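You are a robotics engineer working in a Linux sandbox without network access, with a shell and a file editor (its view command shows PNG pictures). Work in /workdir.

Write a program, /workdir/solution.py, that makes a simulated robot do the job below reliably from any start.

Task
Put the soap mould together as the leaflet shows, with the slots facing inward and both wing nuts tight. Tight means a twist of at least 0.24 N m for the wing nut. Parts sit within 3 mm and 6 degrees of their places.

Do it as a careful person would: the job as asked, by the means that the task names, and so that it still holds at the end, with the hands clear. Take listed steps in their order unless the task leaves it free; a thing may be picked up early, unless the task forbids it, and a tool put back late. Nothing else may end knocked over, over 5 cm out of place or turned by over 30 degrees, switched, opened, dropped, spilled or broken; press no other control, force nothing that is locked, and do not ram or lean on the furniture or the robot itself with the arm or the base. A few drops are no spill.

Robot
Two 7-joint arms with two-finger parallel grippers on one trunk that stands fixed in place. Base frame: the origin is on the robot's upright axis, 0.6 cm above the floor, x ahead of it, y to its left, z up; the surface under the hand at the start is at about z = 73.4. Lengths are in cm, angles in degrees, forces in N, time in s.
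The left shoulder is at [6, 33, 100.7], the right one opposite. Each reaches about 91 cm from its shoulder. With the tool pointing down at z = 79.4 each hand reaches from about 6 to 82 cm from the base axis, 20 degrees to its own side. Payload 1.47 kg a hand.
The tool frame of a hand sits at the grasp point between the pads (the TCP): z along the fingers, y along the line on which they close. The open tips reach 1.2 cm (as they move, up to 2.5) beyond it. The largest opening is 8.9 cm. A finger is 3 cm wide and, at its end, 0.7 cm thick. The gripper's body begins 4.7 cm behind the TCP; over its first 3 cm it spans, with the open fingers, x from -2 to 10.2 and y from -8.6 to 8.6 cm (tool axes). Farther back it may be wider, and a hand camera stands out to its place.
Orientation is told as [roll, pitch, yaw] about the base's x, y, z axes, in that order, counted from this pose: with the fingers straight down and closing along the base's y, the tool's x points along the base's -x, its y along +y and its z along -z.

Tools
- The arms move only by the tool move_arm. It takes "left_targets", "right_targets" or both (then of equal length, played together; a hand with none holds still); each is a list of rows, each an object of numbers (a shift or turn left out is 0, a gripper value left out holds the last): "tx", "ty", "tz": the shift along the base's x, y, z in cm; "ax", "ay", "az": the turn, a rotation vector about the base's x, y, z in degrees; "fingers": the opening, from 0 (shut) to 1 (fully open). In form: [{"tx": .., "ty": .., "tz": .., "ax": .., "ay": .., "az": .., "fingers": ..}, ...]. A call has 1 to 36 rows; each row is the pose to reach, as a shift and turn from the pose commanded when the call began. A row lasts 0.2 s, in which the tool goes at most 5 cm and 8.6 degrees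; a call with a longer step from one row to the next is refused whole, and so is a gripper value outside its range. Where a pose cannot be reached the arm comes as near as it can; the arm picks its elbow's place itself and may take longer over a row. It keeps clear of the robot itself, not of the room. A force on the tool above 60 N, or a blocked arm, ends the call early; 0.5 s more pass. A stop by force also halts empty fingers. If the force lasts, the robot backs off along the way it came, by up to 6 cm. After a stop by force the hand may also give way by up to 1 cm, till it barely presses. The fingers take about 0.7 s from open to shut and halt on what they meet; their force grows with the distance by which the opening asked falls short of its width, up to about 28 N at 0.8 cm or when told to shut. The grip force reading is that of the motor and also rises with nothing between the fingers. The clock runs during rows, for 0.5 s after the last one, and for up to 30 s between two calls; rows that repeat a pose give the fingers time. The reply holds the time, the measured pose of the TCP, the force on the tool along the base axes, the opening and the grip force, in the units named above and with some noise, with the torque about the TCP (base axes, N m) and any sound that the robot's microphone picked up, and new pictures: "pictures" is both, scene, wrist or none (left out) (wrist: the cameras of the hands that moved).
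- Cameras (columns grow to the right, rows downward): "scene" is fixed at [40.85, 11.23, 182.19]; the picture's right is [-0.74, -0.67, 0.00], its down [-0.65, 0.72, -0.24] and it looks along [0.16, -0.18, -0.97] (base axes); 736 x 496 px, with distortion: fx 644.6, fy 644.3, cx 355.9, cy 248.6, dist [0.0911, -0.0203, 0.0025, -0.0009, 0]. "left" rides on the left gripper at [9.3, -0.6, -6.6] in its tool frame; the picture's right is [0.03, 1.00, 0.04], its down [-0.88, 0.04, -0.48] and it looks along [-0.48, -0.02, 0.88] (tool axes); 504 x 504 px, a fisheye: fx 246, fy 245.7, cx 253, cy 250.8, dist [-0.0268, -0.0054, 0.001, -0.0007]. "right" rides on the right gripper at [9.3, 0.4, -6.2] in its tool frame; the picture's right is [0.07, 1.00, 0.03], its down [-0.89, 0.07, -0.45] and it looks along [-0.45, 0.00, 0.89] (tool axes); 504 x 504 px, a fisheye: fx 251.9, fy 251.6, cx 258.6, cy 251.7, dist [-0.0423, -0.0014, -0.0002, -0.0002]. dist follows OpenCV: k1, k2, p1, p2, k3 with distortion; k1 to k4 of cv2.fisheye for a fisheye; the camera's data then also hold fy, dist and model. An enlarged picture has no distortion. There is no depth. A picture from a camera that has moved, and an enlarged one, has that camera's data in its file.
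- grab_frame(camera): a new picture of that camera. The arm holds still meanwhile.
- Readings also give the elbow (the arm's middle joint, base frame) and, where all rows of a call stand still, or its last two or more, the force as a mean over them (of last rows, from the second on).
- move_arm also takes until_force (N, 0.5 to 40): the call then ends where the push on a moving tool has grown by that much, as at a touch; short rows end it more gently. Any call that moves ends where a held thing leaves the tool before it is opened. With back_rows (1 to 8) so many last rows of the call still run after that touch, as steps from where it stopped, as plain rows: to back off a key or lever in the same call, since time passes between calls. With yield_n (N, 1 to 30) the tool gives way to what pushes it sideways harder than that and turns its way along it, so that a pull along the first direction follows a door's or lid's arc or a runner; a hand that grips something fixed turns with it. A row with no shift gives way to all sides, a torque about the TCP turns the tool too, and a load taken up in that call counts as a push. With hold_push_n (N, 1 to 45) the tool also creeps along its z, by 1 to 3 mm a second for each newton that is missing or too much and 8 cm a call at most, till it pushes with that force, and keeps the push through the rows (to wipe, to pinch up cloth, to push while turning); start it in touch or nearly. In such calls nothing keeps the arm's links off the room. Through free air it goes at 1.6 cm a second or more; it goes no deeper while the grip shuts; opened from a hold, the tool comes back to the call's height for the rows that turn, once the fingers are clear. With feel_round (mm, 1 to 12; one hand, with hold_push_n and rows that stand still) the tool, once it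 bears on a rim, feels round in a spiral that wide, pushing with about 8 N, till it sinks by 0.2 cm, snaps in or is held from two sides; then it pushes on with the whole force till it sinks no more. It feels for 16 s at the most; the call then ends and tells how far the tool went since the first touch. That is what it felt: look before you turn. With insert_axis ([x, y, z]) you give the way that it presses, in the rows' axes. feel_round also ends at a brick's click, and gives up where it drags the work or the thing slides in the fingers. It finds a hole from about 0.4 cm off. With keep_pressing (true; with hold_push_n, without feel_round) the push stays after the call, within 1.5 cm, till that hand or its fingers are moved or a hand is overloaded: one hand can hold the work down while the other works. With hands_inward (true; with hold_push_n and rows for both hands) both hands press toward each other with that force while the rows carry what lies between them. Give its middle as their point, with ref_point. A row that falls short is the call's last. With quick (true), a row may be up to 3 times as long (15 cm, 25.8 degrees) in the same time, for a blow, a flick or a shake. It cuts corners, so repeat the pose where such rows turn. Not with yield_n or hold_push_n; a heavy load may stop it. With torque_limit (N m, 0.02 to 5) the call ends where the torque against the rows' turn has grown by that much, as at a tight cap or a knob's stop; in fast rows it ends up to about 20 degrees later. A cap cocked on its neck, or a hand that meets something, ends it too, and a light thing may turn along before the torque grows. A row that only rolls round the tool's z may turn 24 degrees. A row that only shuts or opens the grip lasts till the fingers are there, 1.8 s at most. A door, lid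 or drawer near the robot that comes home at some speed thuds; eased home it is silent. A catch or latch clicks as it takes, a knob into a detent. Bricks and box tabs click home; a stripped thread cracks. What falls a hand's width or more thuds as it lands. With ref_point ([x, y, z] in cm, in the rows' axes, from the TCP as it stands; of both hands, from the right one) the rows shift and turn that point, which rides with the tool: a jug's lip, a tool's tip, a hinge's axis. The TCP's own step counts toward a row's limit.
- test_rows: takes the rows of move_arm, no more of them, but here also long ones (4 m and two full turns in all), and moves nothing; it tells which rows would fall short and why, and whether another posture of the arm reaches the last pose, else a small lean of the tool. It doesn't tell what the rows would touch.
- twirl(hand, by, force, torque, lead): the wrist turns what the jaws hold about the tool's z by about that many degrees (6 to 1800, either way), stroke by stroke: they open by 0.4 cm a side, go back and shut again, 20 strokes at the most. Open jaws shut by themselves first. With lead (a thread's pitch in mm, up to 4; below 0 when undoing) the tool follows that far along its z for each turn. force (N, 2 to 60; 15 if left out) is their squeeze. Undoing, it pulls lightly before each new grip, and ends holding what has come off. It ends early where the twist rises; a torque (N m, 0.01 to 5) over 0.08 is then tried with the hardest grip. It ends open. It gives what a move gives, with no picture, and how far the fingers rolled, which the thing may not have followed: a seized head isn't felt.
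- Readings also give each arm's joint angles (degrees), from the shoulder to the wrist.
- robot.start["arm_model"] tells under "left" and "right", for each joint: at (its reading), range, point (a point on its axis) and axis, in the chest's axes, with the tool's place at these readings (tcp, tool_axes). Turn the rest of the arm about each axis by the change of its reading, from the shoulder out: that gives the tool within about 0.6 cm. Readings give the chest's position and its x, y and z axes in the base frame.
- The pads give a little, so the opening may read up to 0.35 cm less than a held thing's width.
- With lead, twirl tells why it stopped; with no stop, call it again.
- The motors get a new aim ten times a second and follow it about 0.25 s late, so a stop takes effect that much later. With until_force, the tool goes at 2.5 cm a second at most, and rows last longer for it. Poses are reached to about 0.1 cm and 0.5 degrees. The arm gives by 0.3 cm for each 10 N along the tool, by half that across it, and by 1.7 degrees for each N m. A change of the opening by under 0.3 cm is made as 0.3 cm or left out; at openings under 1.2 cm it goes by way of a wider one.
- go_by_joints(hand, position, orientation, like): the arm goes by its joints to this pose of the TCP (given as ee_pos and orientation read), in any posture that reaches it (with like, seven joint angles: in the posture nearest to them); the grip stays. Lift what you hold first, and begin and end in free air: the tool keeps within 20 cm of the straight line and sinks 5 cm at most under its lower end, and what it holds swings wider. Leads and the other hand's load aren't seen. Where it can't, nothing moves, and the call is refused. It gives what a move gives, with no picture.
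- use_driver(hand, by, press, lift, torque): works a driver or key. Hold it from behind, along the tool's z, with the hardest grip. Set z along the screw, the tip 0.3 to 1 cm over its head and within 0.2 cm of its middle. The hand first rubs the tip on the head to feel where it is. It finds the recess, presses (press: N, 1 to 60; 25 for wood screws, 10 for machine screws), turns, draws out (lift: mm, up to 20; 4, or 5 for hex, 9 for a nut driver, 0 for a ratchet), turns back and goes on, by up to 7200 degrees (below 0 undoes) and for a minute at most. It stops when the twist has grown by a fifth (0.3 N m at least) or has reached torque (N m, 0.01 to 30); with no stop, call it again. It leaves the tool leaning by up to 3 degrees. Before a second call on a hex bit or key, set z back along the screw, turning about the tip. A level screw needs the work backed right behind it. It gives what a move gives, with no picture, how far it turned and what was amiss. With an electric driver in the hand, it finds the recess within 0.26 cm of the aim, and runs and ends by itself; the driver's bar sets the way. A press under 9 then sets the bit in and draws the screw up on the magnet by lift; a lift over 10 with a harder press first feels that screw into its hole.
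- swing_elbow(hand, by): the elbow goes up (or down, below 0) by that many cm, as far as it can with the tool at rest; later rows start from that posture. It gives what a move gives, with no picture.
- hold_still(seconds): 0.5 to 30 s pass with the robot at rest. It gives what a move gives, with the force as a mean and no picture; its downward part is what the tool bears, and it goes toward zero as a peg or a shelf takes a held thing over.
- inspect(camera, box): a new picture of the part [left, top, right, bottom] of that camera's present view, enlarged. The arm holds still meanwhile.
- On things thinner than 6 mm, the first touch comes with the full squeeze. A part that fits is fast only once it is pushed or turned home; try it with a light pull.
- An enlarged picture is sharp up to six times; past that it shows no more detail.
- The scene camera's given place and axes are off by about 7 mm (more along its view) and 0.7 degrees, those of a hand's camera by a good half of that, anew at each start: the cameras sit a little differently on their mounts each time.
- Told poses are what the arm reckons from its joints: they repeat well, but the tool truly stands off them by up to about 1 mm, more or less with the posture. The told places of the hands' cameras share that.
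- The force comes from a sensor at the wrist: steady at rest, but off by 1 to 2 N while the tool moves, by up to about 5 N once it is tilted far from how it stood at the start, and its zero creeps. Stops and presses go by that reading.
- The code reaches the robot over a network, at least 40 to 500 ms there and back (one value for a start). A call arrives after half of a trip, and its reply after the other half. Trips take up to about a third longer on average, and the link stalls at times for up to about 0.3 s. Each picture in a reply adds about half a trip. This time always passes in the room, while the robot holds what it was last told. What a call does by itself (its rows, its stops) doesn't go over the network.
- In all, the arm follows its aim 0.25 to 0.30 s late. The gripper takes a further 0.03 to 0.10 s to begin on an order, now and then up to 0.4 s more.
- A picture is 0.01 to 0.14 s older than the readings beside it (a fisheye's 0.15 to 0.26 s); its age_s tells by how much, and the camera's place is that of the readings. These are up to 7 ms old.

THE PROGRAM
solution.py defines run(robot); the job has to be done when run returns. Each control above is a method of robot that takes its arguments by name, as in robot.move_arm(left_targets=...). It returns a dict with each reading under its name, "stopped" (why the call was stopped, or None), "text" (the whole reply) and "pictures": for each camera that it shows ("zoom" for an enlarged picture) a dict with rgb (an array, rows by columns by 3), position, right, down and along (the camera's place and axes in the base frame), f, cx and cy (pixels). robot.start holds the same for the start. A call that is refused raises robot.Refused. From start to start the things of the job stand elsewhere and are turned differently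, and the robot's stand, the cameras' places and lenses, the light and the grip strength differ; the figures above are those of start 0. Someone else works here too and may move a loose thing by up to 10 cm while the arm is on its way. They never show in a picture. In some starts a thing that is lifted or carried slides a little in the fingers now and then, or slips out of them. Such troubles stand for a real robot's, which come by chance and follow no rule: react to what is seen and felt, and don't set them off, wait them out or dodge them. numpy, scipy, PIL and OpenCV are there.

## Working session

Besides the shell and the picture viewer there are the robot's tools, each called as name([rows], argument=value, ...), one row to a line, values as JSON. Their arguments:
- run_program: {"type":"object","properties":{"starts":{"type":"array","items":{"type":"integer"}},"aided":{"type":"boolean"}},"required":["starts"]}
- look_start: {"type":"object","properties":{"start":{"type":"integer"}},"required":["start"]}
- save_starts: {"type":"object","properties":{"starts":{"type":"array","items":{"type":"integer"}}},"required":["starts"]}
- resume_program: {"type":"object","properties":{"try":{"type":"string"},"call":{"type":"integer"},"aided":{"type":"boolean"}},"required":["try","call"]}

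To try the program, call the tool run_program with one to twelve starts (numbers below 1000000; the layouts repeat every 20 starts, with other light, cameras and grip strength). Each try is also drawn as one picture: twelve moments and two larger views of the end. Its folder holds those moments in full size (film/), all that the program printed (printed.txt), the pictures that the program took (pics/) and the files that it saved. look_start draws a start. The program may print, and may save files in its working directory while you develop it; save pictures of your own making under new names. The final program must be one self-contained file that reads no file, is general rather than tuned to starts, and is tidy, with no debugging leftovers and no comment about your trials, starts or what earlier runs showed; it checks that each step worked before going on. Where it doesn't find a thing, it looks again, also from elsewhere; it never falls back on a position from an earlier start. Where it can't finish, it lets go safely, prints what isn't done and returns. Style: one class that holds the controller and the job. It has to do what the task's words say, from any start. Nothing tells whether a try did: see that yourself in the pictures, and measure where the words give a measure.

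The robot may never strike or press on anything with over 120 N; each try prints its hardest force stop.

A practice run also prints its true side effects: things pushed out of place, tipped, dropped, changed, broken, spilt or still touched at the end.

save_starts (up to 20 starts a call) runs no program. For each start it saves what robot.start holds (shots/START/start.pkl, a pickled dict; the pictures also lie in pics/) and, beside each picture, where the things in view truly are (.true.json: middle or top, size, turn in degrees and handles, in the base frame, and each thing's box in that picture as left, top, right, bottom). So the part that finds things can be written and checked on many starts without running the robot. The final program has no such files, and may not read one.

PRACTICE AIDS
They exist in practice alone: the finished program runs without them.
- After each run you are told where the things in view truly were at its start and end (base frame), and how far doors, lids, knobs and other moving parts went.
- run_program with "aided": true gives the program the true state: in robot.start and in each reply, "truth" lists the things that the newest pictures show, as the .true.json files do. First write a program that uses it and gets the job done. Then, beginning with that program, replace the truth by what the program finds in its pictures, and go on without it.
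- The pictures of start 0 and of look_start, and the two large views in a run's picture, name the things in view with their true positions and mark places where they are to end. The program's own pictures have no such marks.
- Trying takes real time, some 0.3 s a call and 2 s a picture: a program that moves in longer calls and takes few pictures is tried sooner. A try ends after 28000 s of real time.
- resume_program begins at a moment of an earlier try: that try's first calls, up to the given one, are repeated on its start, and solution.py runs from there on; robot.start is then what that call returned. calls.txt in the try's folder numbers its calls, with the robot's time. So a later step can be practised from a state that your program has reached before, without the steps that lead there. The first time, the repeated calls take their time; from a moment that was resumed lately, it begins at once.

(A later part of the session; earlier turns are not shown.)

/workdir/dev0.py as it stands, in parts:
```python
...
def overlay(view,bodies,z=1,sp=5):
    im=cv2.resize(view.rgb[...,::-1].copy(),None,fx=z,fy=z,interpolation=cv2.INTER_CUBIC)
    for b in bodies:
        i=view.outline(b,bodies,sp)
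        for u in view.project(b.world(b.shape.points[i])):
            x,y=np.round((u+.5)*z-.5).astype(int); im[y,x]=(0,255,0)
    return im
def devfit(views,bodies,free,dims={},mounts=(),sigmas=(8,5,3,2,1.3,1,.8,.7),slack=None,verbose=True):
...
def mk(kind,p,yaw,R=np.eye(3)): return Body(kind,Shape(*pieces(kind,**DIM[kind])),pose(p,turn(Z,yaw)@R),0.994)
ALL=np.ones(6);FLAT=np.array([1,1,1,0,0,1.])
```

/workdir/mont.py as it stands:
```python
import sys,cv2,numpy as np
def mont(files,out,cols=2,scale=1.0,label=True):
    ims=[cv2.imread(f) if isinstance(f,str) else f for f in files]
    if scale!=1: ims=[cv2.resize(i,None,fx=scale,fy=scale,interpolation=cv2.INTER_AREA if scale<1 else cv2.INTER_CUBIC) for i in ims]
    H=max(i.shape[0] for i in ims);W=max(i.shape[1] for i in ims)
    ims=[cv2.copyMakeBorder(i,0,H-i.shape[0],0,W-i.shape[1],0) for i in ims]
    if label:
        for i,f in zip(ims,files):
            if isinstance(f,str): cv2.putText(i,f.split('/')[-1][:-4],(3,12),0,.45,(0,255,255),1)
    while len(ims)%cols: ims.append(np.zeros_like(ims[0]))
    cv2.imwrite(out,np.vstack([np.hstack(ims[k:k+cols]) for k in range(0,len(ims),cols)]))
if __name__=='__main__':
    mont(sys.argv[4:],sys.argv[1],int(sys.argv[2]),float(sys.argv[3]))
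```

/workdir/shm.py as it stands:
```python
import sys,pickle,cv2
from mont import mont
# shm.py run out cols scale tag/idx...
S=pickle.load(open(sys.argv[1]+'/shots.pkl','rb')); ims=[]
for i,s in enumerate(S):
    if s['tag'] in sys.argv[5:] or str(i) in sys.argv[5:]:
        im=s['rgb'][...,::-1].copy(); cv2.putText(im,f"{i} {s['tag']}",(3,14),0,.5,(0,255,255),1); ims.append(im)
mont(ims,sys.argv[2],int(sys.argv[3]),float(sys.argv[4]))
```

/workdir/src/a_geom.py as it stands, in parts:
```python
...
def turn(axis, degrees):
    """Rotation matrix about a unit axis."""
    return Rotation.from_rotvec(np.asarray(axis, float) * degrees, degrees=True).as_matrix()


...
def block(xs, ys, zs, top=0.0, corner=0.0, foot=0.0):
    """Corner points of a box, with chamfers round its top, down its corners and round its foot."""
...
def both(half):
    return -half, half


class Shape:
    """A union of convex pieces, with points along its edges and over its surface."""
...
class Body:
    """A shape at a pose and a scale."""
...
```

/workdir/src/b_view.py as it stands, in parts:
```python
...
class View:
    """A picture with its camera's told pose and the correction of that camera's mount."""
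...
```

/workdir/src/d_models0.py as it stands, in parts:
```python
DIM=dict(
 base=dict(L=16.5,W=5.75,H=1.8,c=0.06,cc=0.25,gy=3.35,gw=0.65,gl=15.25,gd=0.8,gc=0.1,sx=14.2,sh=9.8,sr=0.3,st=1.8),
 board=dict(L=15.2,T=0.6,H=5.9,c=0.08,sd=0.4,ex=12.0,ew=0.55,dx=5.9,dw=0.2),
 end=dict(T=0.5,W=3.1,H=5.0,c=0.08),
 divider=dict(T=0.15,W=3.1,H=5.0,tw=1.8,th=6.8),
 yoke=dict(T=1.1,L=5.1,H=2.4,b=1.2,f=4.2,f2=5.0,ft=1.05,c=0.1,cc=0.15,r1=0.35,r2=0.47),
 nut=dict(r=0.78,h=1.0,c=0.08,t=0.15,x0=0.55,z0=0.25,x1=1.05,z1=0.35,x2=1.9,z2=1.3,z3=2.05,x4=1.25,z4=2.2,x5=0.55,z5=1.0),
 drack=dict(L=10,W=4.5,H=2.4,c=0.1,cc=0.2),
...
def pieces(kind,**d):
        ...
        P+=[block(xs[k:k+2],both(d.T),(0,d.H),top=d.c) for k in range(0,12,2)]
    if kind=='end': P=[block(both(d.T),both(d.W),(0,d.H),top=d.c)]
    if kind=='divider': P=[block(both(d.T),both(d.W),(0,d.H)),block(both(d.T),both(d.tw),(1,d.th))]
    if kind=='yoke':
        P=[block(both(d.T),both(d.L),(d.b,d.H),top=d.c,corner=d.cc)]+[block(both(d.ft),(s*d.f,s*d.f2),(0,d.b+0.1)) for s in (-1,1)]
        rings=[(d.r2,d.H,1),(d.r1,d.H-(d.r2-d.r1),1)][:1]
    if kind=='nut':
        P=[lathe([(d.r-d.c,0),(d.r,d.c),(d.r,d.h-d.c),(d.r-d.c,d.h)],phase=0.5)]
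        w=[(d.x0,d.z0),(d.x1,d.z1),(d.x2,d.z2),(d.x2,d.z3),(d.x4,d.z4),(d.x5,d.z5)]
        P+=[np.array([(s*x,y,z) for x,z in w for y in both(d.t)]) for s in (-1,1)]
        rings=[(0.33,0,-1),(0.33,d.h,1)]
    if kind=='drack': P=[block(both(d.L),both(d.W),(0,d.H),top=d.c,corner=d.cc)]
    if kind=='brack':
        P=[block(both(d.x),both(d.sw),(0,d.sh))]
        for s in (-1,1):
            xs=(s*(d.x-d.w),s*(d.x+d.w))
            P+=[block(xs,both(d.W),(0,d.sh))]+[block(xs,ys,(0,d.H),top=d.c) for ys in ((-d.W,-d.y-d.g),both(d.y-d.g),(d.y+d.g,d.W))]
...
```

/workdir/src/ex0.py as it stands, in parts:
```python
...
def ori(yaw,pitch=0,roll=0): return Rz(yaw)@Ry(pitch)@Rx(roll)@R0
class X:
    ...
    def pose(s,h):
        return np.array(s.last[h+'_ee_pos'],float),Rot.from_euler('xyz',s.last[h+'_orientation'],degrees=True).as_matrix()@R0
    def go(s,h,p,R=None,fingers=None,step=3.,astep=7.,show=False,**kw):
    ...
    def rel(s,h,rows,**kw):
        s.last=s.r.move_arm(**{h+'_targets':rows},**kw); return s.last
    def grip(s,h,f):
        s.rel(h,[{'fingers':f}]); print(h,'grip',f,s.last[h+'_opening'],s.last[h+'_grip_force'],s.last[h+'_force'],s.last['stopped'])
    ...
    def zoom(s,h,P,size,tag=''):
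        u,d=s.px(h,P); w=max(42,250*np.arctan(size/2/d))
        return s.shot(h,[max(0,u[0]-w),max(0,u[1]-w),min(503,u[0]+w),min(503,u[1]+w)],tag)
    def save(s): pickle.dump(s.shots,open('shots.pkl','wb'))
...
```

View /workdir/v/a.png

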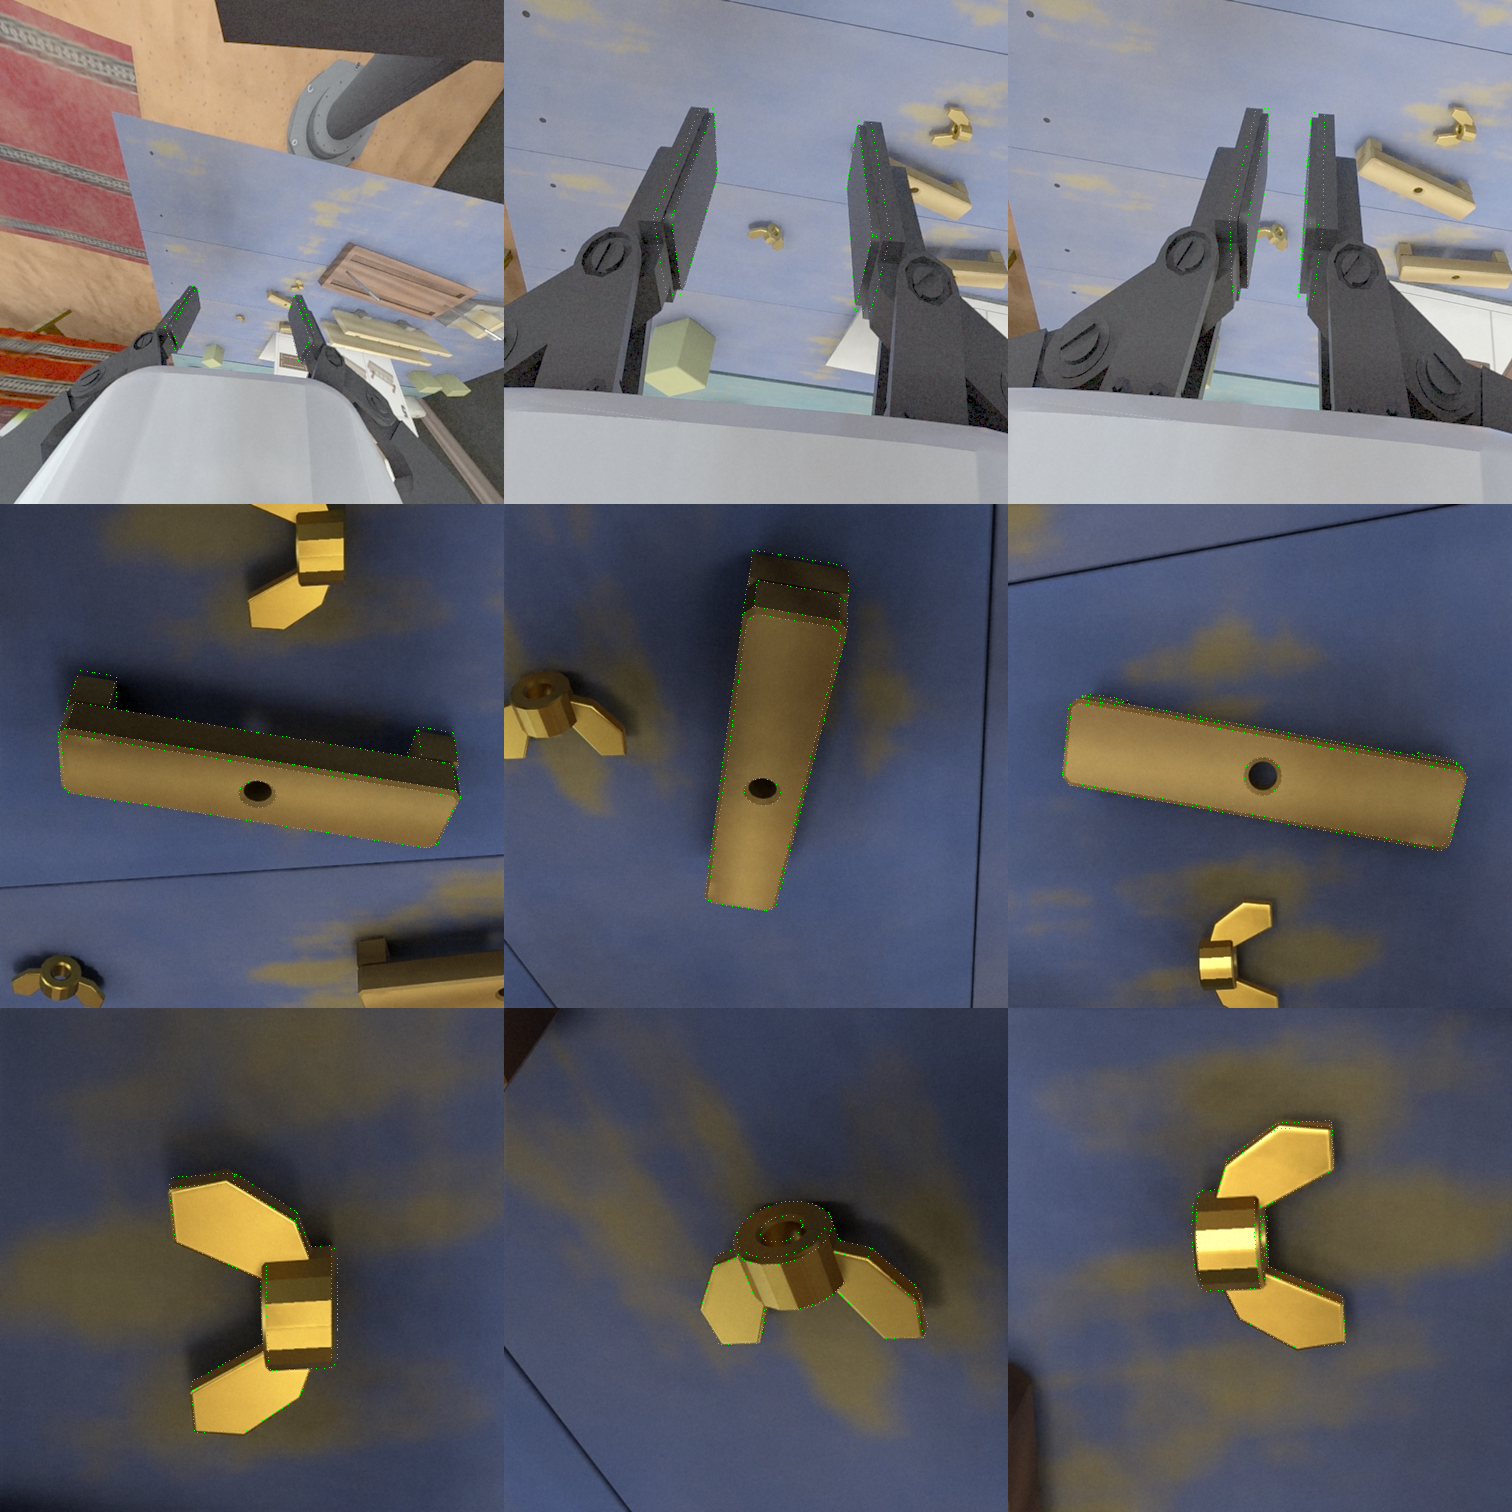

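```bash
cd /workdir; sed -i 's/(d.x2,d.z3)/(d.x3,d.z3)/; s/x2=1.9,z2=1.3,z3=2.05,x4=1.25,z4=2.2/x2=1.9,z2=1.4,x3=1.8,z3=2.2,x4=1.11,z4=2.2/; s/x1=1.05,z1=0.35/x1=1.27,z1=0.55/; s/r=0.78,h=1.0,c=0.08/r=0.79,h=1.0,c=0.04/' src/d_models0.py
cat > t4.py <<'E'
from dev0 import *
S=pickle.load(open('runs/004_start0/shots.pkl','rb'))+pickle.load(open('runs/003_start0/shots.pkl','rb'))
mt,_,_,_=pickle.load(open('t1.pkl','rb'))
V=[View(s,mt[s['hand']]) for s in S]
vs=[V[i] for i in (38,40,42,49+18,49+21,49+24)]
R=turn(X,90)
n=mk('nut',np.array([55.79,-26.6,74.25]),-12,R)
devfit(vs,[n],{id(n):ALL},sigmas=(10,8,5,3),slack=.03)
devfit(vs,[n],{id(n):ALL},{'nut':['r','h','x1','z1','x2','z2','x3','z3','x4','z4','z0','z5']},sigmas=(5,3,2,1.5,1),slack=.03)
devfit(vs,[n],{id(n):ALL},{'nut':['t']},sigmas=(2,1.5,1),slack=.03)
ims=[overlay(v,[n])[100:420,100:420] for v in vs[:3]]
ims=[cv2.resize(i,(504,504)) for i in ims]
vs=[V[49+i] for i in (2,3,5,6,8,9,11,12,14,15)]
B=[mk('drack',(60.3,24.2,73.45),88),mk('end',(60.7,32.2,74.05),88),mk('end',(60.0,16.3,74.05),88)]+[mk('divider',(x,y,74.05),88) for x,y in ((60.5,28.2),(60.3,24.2),(60.2,20.3))]
DIM['drack']['H']=2.4
devfit(vs[::2],B,{id(b):FLAT for b in B},sigmas=(5,3,2))
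devfit(vs,B,{id(b):FLAT for b in B},{'drack':['L','W','H'],'divider':['W','H','tw'],'end':['W']},sigmas=(8,5,3,2,1.5),slack=.03)
devfit(vs,B,{id(b):(FLAT if b.kind=='drack' else ALL) for b in B},{'drack':['L','W','H'],'divider':['W','H','tw','T'],'end':['W','T']},sigmas=(2,1.5,1,.8),slack=.03)
ims+=[overlay(vs[i],B) for i in (0,1,4,5,6,7)]
mont(ims,'v/a.png',3)
E
python3 t4.py
```

```text
support 0.796
nut [ 55.789 -26.614  74.16 ] [ 90.952   0.481 -11.824]
support 0.647
nut [ 55.786 -26.616  74.212] [ 89.776   0.377 -11.866]
nut {'r': 0.794, 'h': 0.981, 'x1': 1.281, 'z1': 0.509, 'x2': 1.86, 'z2': 1.388, 'x3': 1.762, 'z3': 2.149, 'x4': 1.098, 'z4': 2.132, 'z0': 0.243, 'z5': 1.027}
support 0.647
nut [ 55.787 -26.617  74.21 ] [ 89.794   0.343 -11.847]
nut {'t': 0.15}
support 0.765
drack [60.35  24.161 73.361] [ 0.     0.    87.626]
end [60.667 32.185 73.845] [ 0.     0.    87.627]
end [60.029 16.233 73.862] [ 0.     0.    87.781]
divider [60.517 28.214 73.89 ] [ 0.     0.    87.729]
divider [60.345 24.234 73.862] [ 0.     0.    87.871]
divider [60.169 20.246 73.831] [ 0.     0.    87.574]
support 0.714
drack [60.327 24.2   73.598] [ 0.     0.    87.664]
end [60.647 32.177 73.886] [ 0.     0.    87.665]
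end [60.018 16.247 73.919] [ 0.     0.    87.719]
divider [60.494 28.205 73.868] [ 0.     0.    87.706]
divider [60.337 24.227 73.856] [ 0.     0.    87.713]
divider [60.176 20.244 73.877] [ 0.     0.    87.639]
drack {'L': 10.029, 'W': 4.529, 'H': 2.145}
divider {'W': 3.116, 'H': 5.069, 'tw': 1.713}
end {'W': 3.115}
support 0.643
drack [60.325 24.211 73.481] [ 0.     0.    87.679]
end [60.639 32.215 73.896] [ 0.162 -0.482 87.798]
end [60.008 16.323 73.935] [ 0.107 -0.707 87.743]
divider [60.479 28.215 73.874] [ 0.189 -0.051 87.78 ]
divider [60.32  24.24  73.862] [ 0.188 -0.099 87.743]
divider [60.168 20.293 73.868] [ 0.068 -0.456 87.706]
drack {'L': 10.003, 'W': 4.511, 'H': 2.286}
divider {'W': 3.113, 'H': 5.063, 'tw': 1.711, 'T': 0.156}
end {'W': 3.112, 'T': 0.5}
```

View /workdir/v/a.png

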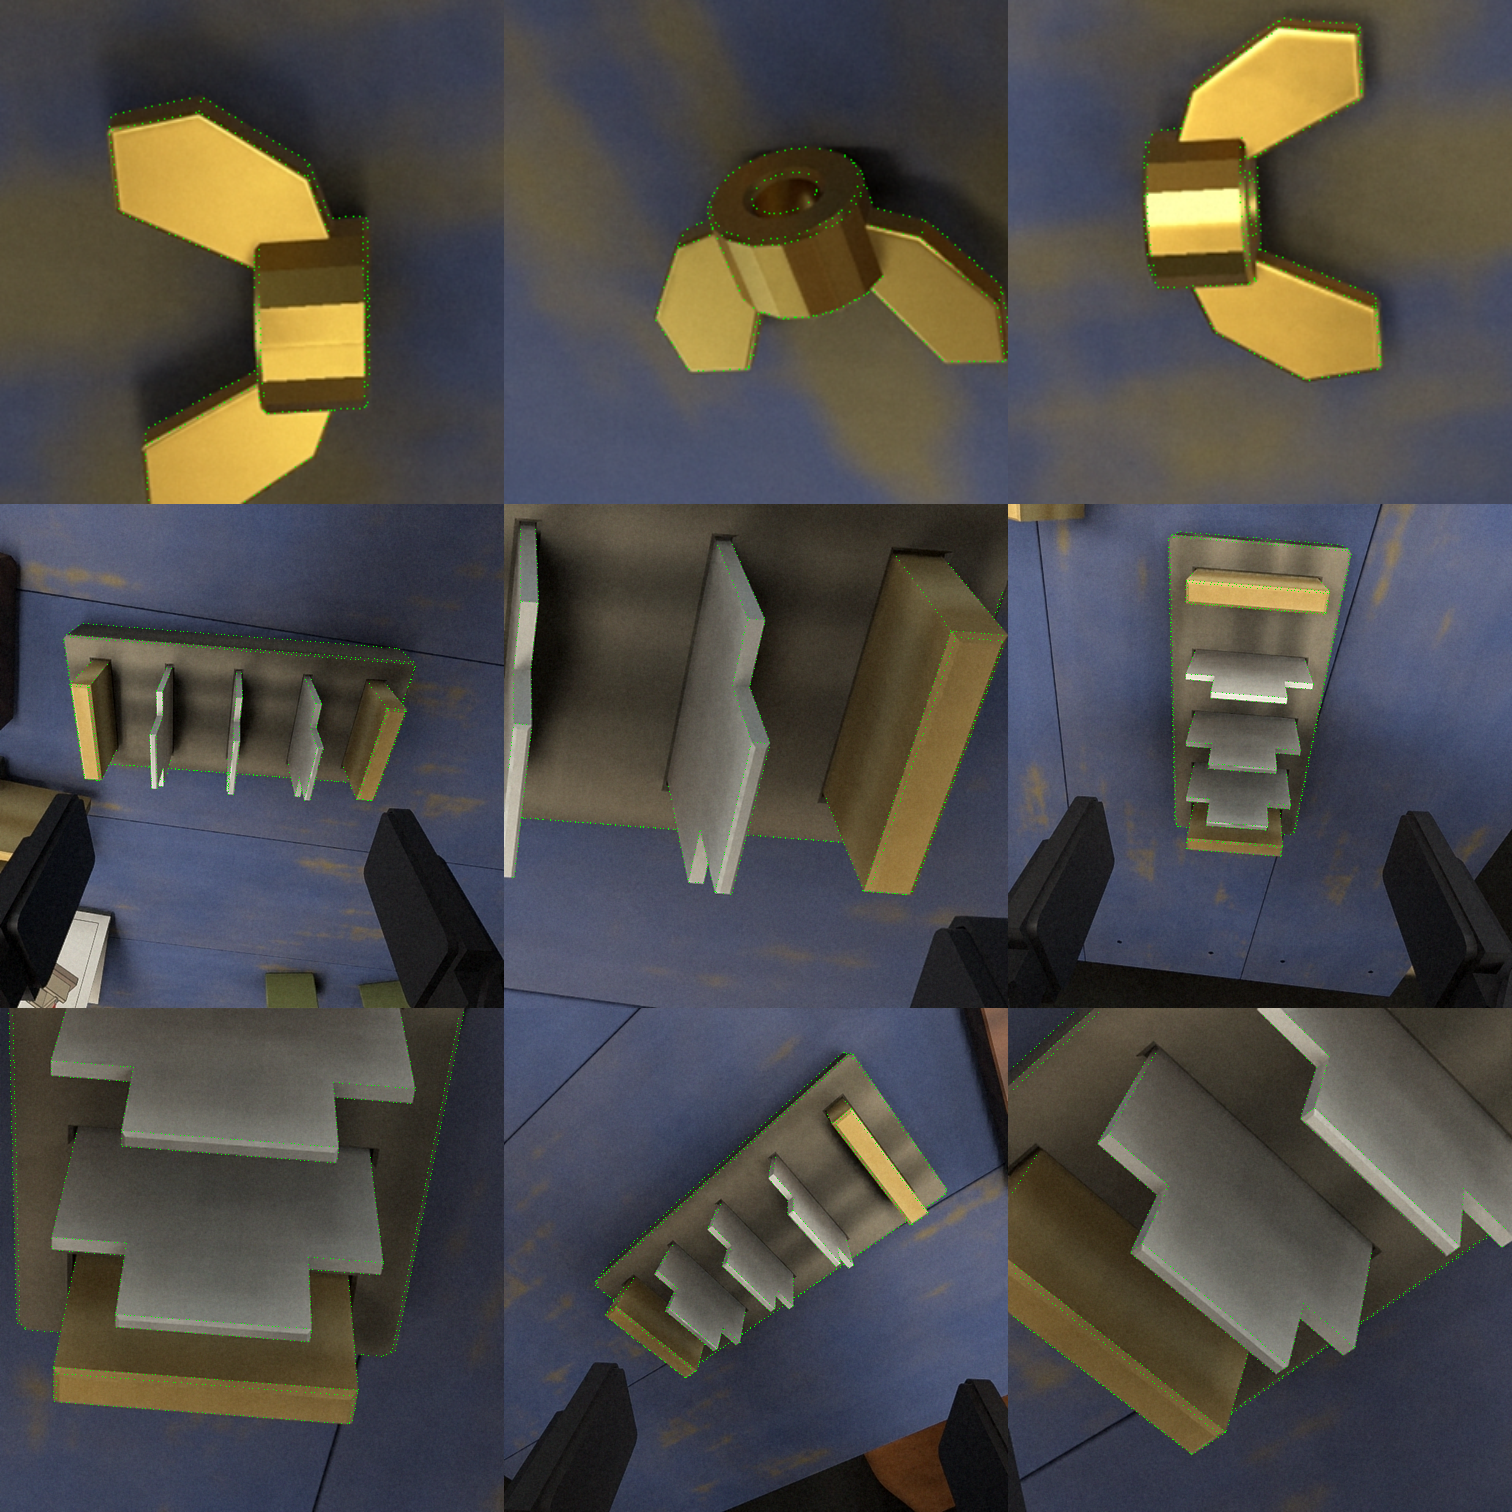

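```bash
cd /workdir; cat src/ex0.py - > solution.py <<'E'
def run(robot):
    x=X(robot)
    for h in ('left','right'):
        r=robot.swing_elbow(hand=h,by=30); x.last=r; print(r[h+'_joint angles'],r[h+'_elbow'],r['text'][-300:])
    for rows in ([{'az':-90},{'az':-170},{'az':170},{'az':100}],[{'az':-90},{'az':-170},{'az':-190},{'az':-260}]):
        try: print(robot.test_rows(right_targets=rows)['text'])
        except robot.Refused as e: print('refused',e)
    # right gripper seen from the side
    x.go('right',[45,-12,92],ori(-45)); x.go('right',[45,-12,92],ori(-90))
    x.go('left',[45,22,102],ori(90)); x.go('left',[45,18,97],ori(90,45))
    for yaw,f in ((-90,1),(-90,.15),(-180,.15),(-270,.45)):
        x.go('right',[45,-12,92],ori(yaw),fingers=f); x.rel('right',[{},{}])
        x.zoom('left',[45,-12,99],26,'grip')
    x.go('left',[42,30,102],ori(90))
    x.go('right',[45,-30,92],ori(-170),fingers=0)
    x.go('right',[45,-30,78],ori(-170))
    r=x.rel('right',[{'tz':-k*.3} for k in range(1,12)],until_force=3); print('touch',r['right_ee_pos'],r['right_force'],r['stopped'])
    r=x.rel('right',[{},{},{}]); print('rest',r['right_ee_pos'],r['right_force'],r['stopped'])
    x.go('right',[45,-30,86],fingers=.55)
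    # small corrections
    for d in (.02,.05,.1,-.02,-.05,-.1):
        p=x.pose('right')[0]; x.rel('right',[{'tx':d},{'tx':d}]); print(d,x.pose('right')[0]-p)
    # nut
    u=np.array([-.205,-.979,0]); c=np.array([55.787,-26.617,74.21])+1.39*u
    yaw=-101.85   # tool x = -u
    R=ori(yaw)
    x.go('right',c+[0,0,8],R,fingers=.55); x.go('right',c+[0,0,2.42-.55],R); x.rel('right',[{},{}])
    x.zoom('right',c,6,'pre')
    x.grip('right',0); x.zoom('right',c,6,'held')
    x.go('right',c+[0,0,8]); x.zoom('right',c+[0,0,6.2],6,'held')
    for q in ([80,-20,85],[70,-45,85],[40,-20,85],[30,-40,85],[60,0,90],[45,-30,86]):
        x.go('right',q)
    p,R=x.pose('right'); x.zoom('right',p+R@[0,0,1.9],6,'held')
    x.save()
E
```

```text
(no output)
```

run_program(starts=[0])

```text
start 0: the program ran to its end; ended at 72 s after 47 calls; force stops 0; side effects: mould nut is still touched; picture: runs/005_start0/film.png
truly, at the start (base frame, cm): mould base middle [53.0, -5.7, 78.3], turned -105.0 degrees; slotted board middle [66.4, -1.3, 77.2], turned -102.0 degrees; end board middle [60.7, 32.2, 76.5], turned 88.0 degrees; wooden yoke middle [60.8, -30.0, 74.6], turned 154.0 degrees; slotted board middle [71.9, -2.5, 77.2], turned -102.0 degrees; end board middle [60.0, 16.3, 76.5], turned 88.0 degrees; wooden yoke middle [71.9, -24.3, 74.6], turned -180.0 degrees; white divider middle [60.5, 28.2, 77.4], turned 88.0 degrees; white divider middle [60.3, 24.2, 77.4], turned 88.0 degrees; white divider middle [60.2, 20.3, 77.4], turned 88.0 degrees; wing nut middle [70.5, -41.4, 74.2], turned 58.0 degrees; wing nut middle [55.5, -27.7, 74.2], turned -12.0 degrees; divider rack middle [60.3, 24.2, 74.6], turned -92.0 degrees; board rack middle [69.1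, -1.9, 74.6], turned -102.0 degrees
truly, at the end (base frame, cm): mould base middle [53.0, -5.7, 78.3], turned -105.0 degrees; slotted board middle [66.4, -1.3, 77.2], turned -102.0 degrees; end board middle [60.7, 32.2, 76.5], turned 88.0 degrees; wooden yoke middle [60.8, -30.0, 74.6], turned 154.0 degrees; slotted board middle [71.9, -2.5, 77.2], turned -102.0 degrees; end board middle [60.0, 16.3, 76.5], turned 88.0 degrees; wooden yoke middle [71.9, -24.3, 74.6], turned -180.0 degrees; white divider middle [60.5, 28.2, 77.4], turned 88.0 degrees; white divider middle [60.3, 24.2, 77.4], turned 88.0 degrees; white divider middle [60.2, 20.3, 77.4], turned 88.0 degrees; wing nut middle [70.5, -41.4, 74.2], turned 58.0 degrees; wing nut middle [45.0, -29.7, 84.1], turned -12.0 degrees; divider rack middle [60.3, 24.2, 74.6], turned -92.0 degrees; board rack middle [69.1, -1.9, 74.6], turned -102.0 degrees
0.1, 0.0] op 1.37 None [14.3, -1.7, 13.8, 126.9, 0.6, 55.1, 27.7]
right go [ 45 -12  92] err [-0.02  0.   -0.03] [-0.3 -0.  -0. ] F [0.0, -0.2, -0.4] op 3.96 None [13.0, -1.9, 15.3, 127.1, 0.3, 54.9, 118.1]
left go [ 42  30 102] err [0.03 0.04 0.05] [-0.3 -0.   0.1] F [0.2, -0.1, -0.1] op 8.87 None [26.8, -24.1, -18.8, 130.2, -7.6, 72.8, -78.2]
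right go [ 45 -30  92] err [ 0.05 -0.07  0.03] [ 0.16  0.23 -0.2 ] F [0.2, 0.2, -0.2] op 0.0 None [8.8, -11.6, -4.4, 137.3, -0.9, 54.4, -4.9]
right go [ 45 -30  78] err [-0.04  0.06 -0.03] [-0.08 -0.12 -0.  ] F [-0.1, 0.0, 0.3] op 0.0 None [8.8, 6.5, -4.2, 145.5, 0.7, 27.9, -6.0]
touch [44.96, -29.96, 75.89] [-0.3, 0.0, 0.2] stopped in row 9 (right hand): the force on the tool changed by as much as was asked; the commanded pose now lies on the row's line, as far along as the tool got
rest [44.97, -29.96, 75.89] [-0.2, -0.1, 0.3] None
right go [ 45 -30  86] err [-0.01  0.02  0.02] [0. 0. 0.] F [-0.3, -0.1, 0.0] op 4.88 None [8.6, -5.6, -4.1, 142.5, -0.8, 42.9, -4.9]
0.02 [ 0.    0.   -0.05]
0.05 [0.   0.   0.01]
0.1 [ 0.16 -0.04 -0.02]
-0.02 [0.   0.01 0.01]
-0.05 [0. 0. 0.]
-0.1 [-0.14  0.03 -0.01]
right go [ 55.5  -27.98  82.21] err [-0.01 -0.04  0.02] [-0.04  0.31  0.15] F [-0.6, 0.1, 0.2] op 4.88 None [5.5, 17.0, 0.3, 121.0, -0.2, 42.3, -72.4]
right go [ 55.5  -27.98  76.08] err [0.04 0.03 0.01] [-0.08 -0.39  0.05] F [-0.2, -0.1, 0.1] op 4.88 None [5.4, 24.4, 0.4, 122.6, -0.6, 32.7, -71.9]
right grip 0 3.76 27.5 [-0.2, 0.0, 0.0] None
right go [ 55.5  -27.98  82.21] err [-0.03 -0.03 -0.03] [-0.08  0.12 -0.  ] F [-0.1, 0.0, -0.2] op 3.76 None [5.1, 16.7, 0.8, 121.7, -0.6, 41.4, -71.9]
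right go [ 80 -20  85] err [-2.98 -0.91 -0.4 ] [-0.02 -0.1   0.  ] F [-0.3, 0.2, 0.1] op 3.76 None [9.4, 71.7, 1.7, 24.0, -1.8, 84.0, -68.1]
right go [ 70 -45  85] err [0.07 0.11 0.17] [ 0.1  -0.02  0.1 ] F [0.3, 0.8, 0.3] op 3.76 None [-10.0, 42.0, -0.8, 76.0, 0.6, 61.7, -89.1]
right go [ 40 -20  85] err [-0.06 -0.06 -0.08] [-0.1   0.02 -0.1 ] F [-0.2, 0.1, 0.3] op 3.76 None [9.0, -9.7, 12.2, 148.7, 2.7, 40.4, -59.2]
right go [ 30 -40  85] err [-0.04 -0.04 -0.01] [ 0.   0.  -0.1] F [-0.3, 0.5, 0.2] op 3.76 None [-7.8, -36.5, -10.0, 169.3, -8.2, 46.7, -88.4]
right go [60  0 90] err [ 0.08 -0.02  0.06] [ 0.27 -0.16 -0.  ] F [-0.3, -0.1, 0.3] op 3.76 None [22.2, 35.7, 12.9, 79.1, -8.5, 65.7, -42.0]
right go [ 45 -30  86] err [-0.05  0.05 -0.04] [-0.25  0.26  0.  ] F [0.0, 0.2, 0.3] op 3.76 None [0.4, -5.7, 4.2, 142.7, 0.4, 42.6, -73.8]
```

```bash
cd /workdir; cut -c1-200 runs/005_start0/printed.txt | grep -v '^right_\|^left_\|^chest' | head -42;  python3 shm.py runs/005_start0 v/a.png 4 .75 grip pre held
```

```text
[47.6, -8.5, -18.7, 118.4, -2.9, 69.7, -149.8] [7.6, 33.71, 130.41] _force: [0.0, 0.0, 0.0]
[16.5, -29.1, -3.6, 121.4, -1.7, 87.6, -166.6] [-3.2, -36.09, 128.82] 87
right hand out of reach, approached as far as the arm can: row 1
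right hand would fall short: row 3, 4 (row 3: the arm would meet the robot's body; short by 0.0 cm and 78.0 degrees; another posture of the arm reaches the last pose)
every row is in reach
right go [ 45 -12  92] err [-0.02  0.03  0.04] [ 0.07  0.07 -0.2 ] F [0.1, 0.0, 0.2] op 8.87 None [16.5, -2.0, 11.7, 127.2, 0.6, 54.7, -106.9]
right go [ 45 -12  92] err [ 0.03 -0.08 -0.1 ] [0.1 0.  0.2] F [0.1, -0.1, -0.1] op 8.87 None [15.6, -2.0, 12.4, 127.4, 0.6, 54.4, -62.5]
left go [ 45  22 102] err [-0.01 -0.01 -0.03] [-0.1  0.   0. ] F [-0.4, -0.2, -0.4] op 8.87 None [33.0, -14.6, -15.5, 122.9, -4.0, 71.2, -70.8]
left go [45 18 97] err [ 0.   -0.04  0.  ] [ 0.2   0.14 -0.14] F [0.1, 0.5, 0.4] op 8.87 None [38.4, -13.3, -36.0, 136.7, 43.8, 60.2, -111.6]
right go [ 45 -12  92] err [-0.05  0.02  0.02] [ 0.1 -0.1 -0.2] F [-0.2, 0.2, 0.1] op 8.87 None [15.7, -2.1, 12.5, 127.4, 0.6, 54.6, -62.0]
right go [ 45 -12  92] err [0.   0.04 0.02] [-0.2  0.2 -0.2] F [-0.3, 0.0, -0.1] op 1.37 None [15.7, -1.7, 12.5, 126.9, 0.4, 55.1, -61.8]
right go [ 45 -12  92] err [ 0.01  0.02 -0.01] [-0.1  0.3  0.1] F [0.0, -0.1, 0.0] op 1.37 None [14.3, -1.7, 13.8, 126.9, 0.6, 55.1, 27.7]
right go [ 45 -12  92] err [-0.02  0.   -0.03] [-0.3 -0.  -0. ] F [0.0, -0.2, -0.4] op 3.96 None [13.0, -1.9, 15.3, 127.1, 0.3, 54.9, 118.1]
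left go [ 42  30 102] err [0.03 0.04 0.05] [-0.3 -0.   0.1] F [0.2, -0.1, -0.1] op 8.87 None [26.8, -24.1, -18.8, 130.2, -7.6, 72.8, -78.2]
right go [ 45 -30  92] err [ 0.05 -0.07  0.03] [ 0.16  0.23 -0.2 ] F [0.2, 0.2, -0.2] op 0.0 None [8.8, -11.6, -4.4, 137.3, -0.9, 54.4, -4.9]
right go [ 45 -30  78] err [-0.04  0.06 -0.03] [-0.08 -0.12 -0.  ] F [-0.1, 0.0, 0.3] op 0.0 None [8.8, 6.5, -4.2, 145.5, 0.7, 27.9, -6.0]
touch [44.96, -29.96, 75.89] [-0.3, 0.0, 0.2] stopped in row 9 (right hand): the force on the tool changed by as much as was asked; the commanded pose now lies on the row's line, as far along as the t
rest [44.97, -29.96, 75.89] [-0.2, -0.1, 0.3] None
right go [ 45 -30  86] err [-0.01  0.02  0.02] [0. 0. 0.] F [-0.3, -0.1, 0.0] op 4.88 None [8.6, -5.6, -4.1, 142.5, -0.8, 42.9, -4.9]
0.02 [ 0.    0.   -0.05]
0.05 [0.   0.   0.01]
0.1 [ 0.16 -0.04 -0.02]
-0.02 [0.   0.01 0.01]
-0.05 [0. 0. 0.]
-0.1 [-0.14  0.03 -0.01]
right go [ 55.5  -27.98  82.21] err [-0.01 -0.04  0.02] [-0.04  0.31  0.15] F [-0.6, 0.1, 0.2] op 4.88 None [5.5, 17.0, 0.3, 121.0, -0.2, 42.3, -72.4]
right go [ 55.5  -27.98  76.08] err [0.04 0.03 0.01] [-0.08 -0.39  0.05] F [-0.2, -0.1, 0.1] op 4.88 None [5.4, 24.4, 0.4, 122.6, -0.6, 32.7, -71.9]
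right grip 0 3.76 27.5 [-0.2, 0.0, 0.0] None
right go [ 55.5  -27.98  82.21] err [-0.03 -0.03 -0.03] [-0.08  0.12 -0.  ] F [-0.1, 0.0, -0.2] op 3.76 None [5.1, 16.7, 0.8, 121.7, -0.6, 41.4, -71.9]
right go [ 80 -20  85] err [-2.98 -0.91 -0.4 ] [-0.02 -0.1   0.  ] F [-0.3, 0.2, 0.1] op 3.76 None [9.4, 71.7, 1.7, 24.0, -1.8, 84.0, -68.1]
right go [ 70 -45  85] err [0.07 0.11 0.17] [ 0.1  -0.02  0.1 ] F [0.3, 0.8, 0.3] op 3.76 None [-10.0, 42.0, -0.8, 76.0, 0.6, 61.7, -89.1]
right go [ 40 -20  85] err [-0.06 -0.06 -0.08] [-0.1   0.02 -0.1 ] F [-0.2, 0.1, 0.3] op 3.76 None [9.0, -9.7, 12.2, 148.7, 2.7, 40.4, -59.2]
right go [ 30 -40  85] err [-0.04 -0.04 -0.01] [ 0.   0.  -0.1] F [-0.3, 0.5, 0.2] op 3.76 None [-7.8, -36.5, -10.0, 169.3, -8.2, 46.7, -88.4]
right go [60  0 90] err [ 0.08 -0.02  0.06] [ 0.27 -0.16 -0.  ] F [-0.3, -0.1, 0.3] op 3.76 None [22.2, 35.7, 12.9, 79.1, -8.5, 65.7, -42.0]
right go [ 45 -30  86] err [-0.05  0.05 -0.04] [-0.25  0.26  0.  ] F [0.0, 0.2, 0.3] op 3.76 None [0.4, -5.7, 4.2, 142.7, 0.4, 42.6, -73.8]
```

View /workdir/v/a.png

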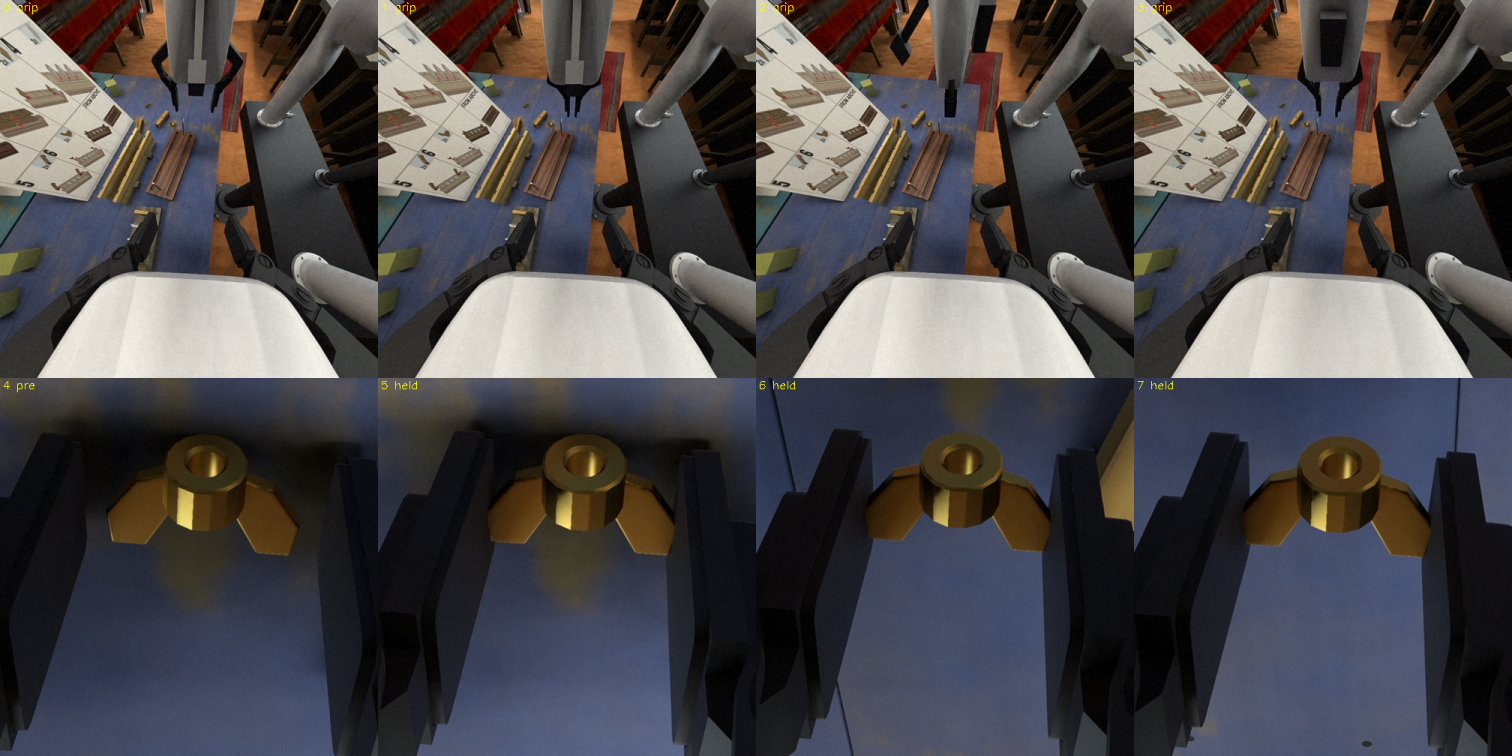

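```bash
cd /workdir; cat > t5.py <<'E'
from dev0 import *
S=pickle.load(open('runs/005_start0/shots.pkl','rb'))
mt,_,_,_=pickle.load(open('t1.pkl','rb'))
R0=np.diag([-1.,1,-1])
def hand(w):
    sin=(w/2-0.9)/5.5; cos=np.sqrt(1-sin*sin); tip=1.2+5.5*(cos-0.7643); P=[]
    for s in(-1,1):
        P+=[block(both(1.5),(s*w/2,s*(w/2+.7)),(tip-3.8,tip)),block(both(1.5),(s*(w/2+.3),s*(w/2+1.25)),(tip-4.6,tip-1.4))]
        ky,kz=3.5+5.5*sin,-9.09+5.5*cos
        P+=[np.array([(x,s*y,z) for x in both(1.7) for y,z in ((ky-2.2,kz+1.9),(ky-1.0,kz+2.2),(ky+.7,kz+.4),(4.2,-9.1),(1.5,-7.6))])]
    P+=[np.vstack([block(both(2.0),both(4.6),(-5,-4.7)),block(both(3.8),both(5.2),(-15,-10))])]
    P+=[block((7.5,11.5),both(1.8),(-10,-6)),block((-6.3,-3),both(1.8),(-16,-8.5))]
    return P
ims=[]
for i,(yaw,w) in enumerate(((-90,8.87),(-90,1.37),(-180,1.37),(-270,3.96))):
    v=View(S[i],mt['left']); v.rgb=(255*(v.rgb/255.)**.6).astype(np.uint8)
    b=Body('f',Shape(hand(w)),pose((45,-12,92),turn(Z,yaw)@R0))
    ims.append(overlay(v,[b],3,1.5)[:520,500:1050])
mont(ims,'v/a.png',4,.7)
E
python3 t5.py; ls runs/005_start0/film
```

```text
00_0s.png
01_5s.png
02_11s.png
03_22s.png
04_29s.png
05_34s.png
06_39s.png
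07_44s.png
08_50s.png
09_62s.png
10_69s.png
11_72s.png
```

View /workdir/v/a.png

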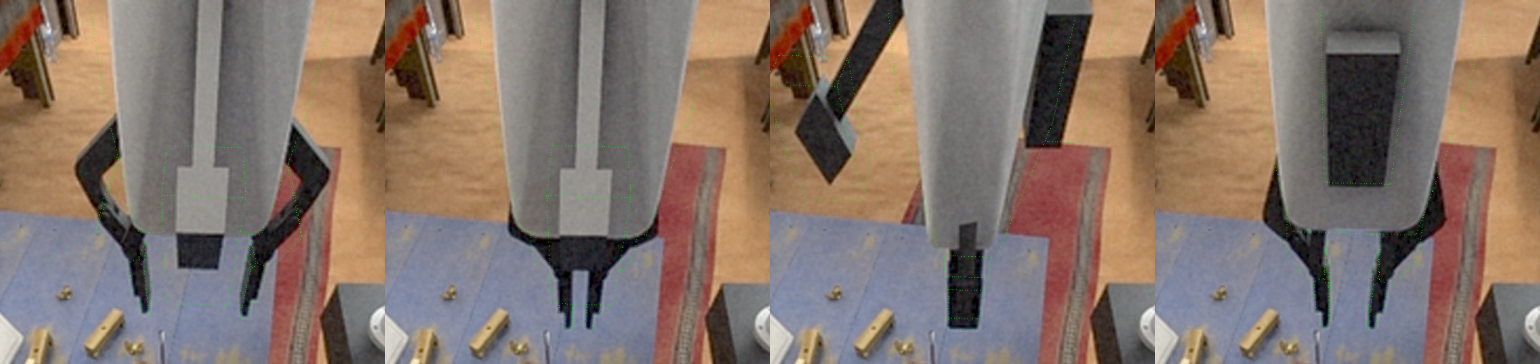

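```bash
cd /workdir; sed -i 's/^    ims.append.*/    im=overlay(v,[],3)\n    for u in v.project(b.world(b.shape.points[::3])): cv2.circle(im,tuple(np.round((u+.5)*3-.5).astype(int).tolist()),0,(0,255,0),1)\n    ims.append(im[:520,500:1050])/; s/^mont.*/mont(ims,"v\/a.png",2,1.2)/' t5.py
sed -i 's/^    P+=\[block((7.5.*/    P+=[carry(pose((9.3,0,-6.4),turn(Y,-28)),block(both(1.4),both(1.3),(-3.2,0))),np.vstack([block((9.6,11),both(.6),(-9,-8.5)),block((3.8,5.6),both(.6),(-18,-17.5))]),block((-6.3,-3),both(2.0),(-18,-10.3))]/' t5.py; python3 t5.py
```

```text
(no output)
```

View /workdir/v/a.png

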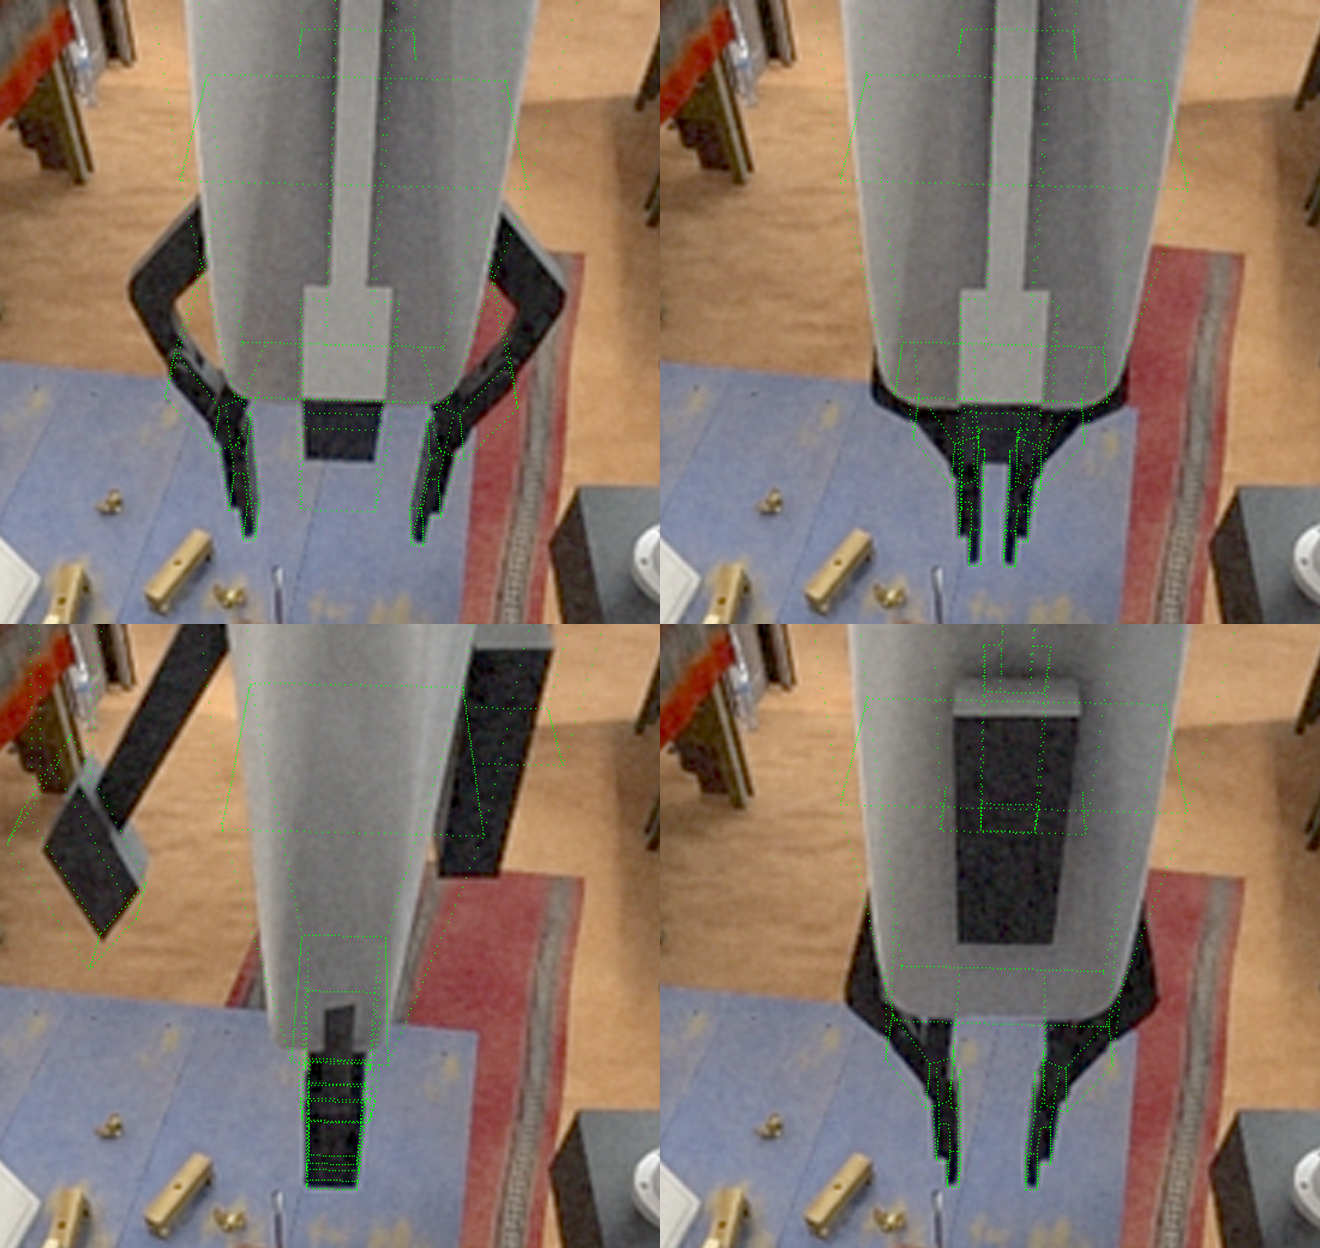

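save_starts(starts=[20,21,33,34,35,53,54,55])

```text
shots/20: start.pkl, pics/000_scene.true.json, pics/000_right.true.json, pics/000_left.true.json
shots/21: start.pkl, pics/000_scene.true.json, pics/000_right.true.json, pics/000_left.true.json
shots/33: start.pkl, pics/000_scene.true.json, pics/000_right.true.json, pics/000_left.true.json
shots/34: start.pkl, pics/000_scene.true.json, pics/000_right.true.json, pics/000_left.true.json
shots/35: start.pkl, pics/000_scene.true.json, pics/000_right.true.json, pics/000_left.true.json
shots/53: start.pkl, pics/000_scene.true.json, pics/000_right.true.json, pics/000_left.true.json
shots/54: start.pkl, pics/000_scene.true.json, pics/000_right.true.json, pics/000_left.true.json
shots/55: start.pkl, pics/000_scene.true.json, pics/000_right.true.json, pics/000_left.true.json
```

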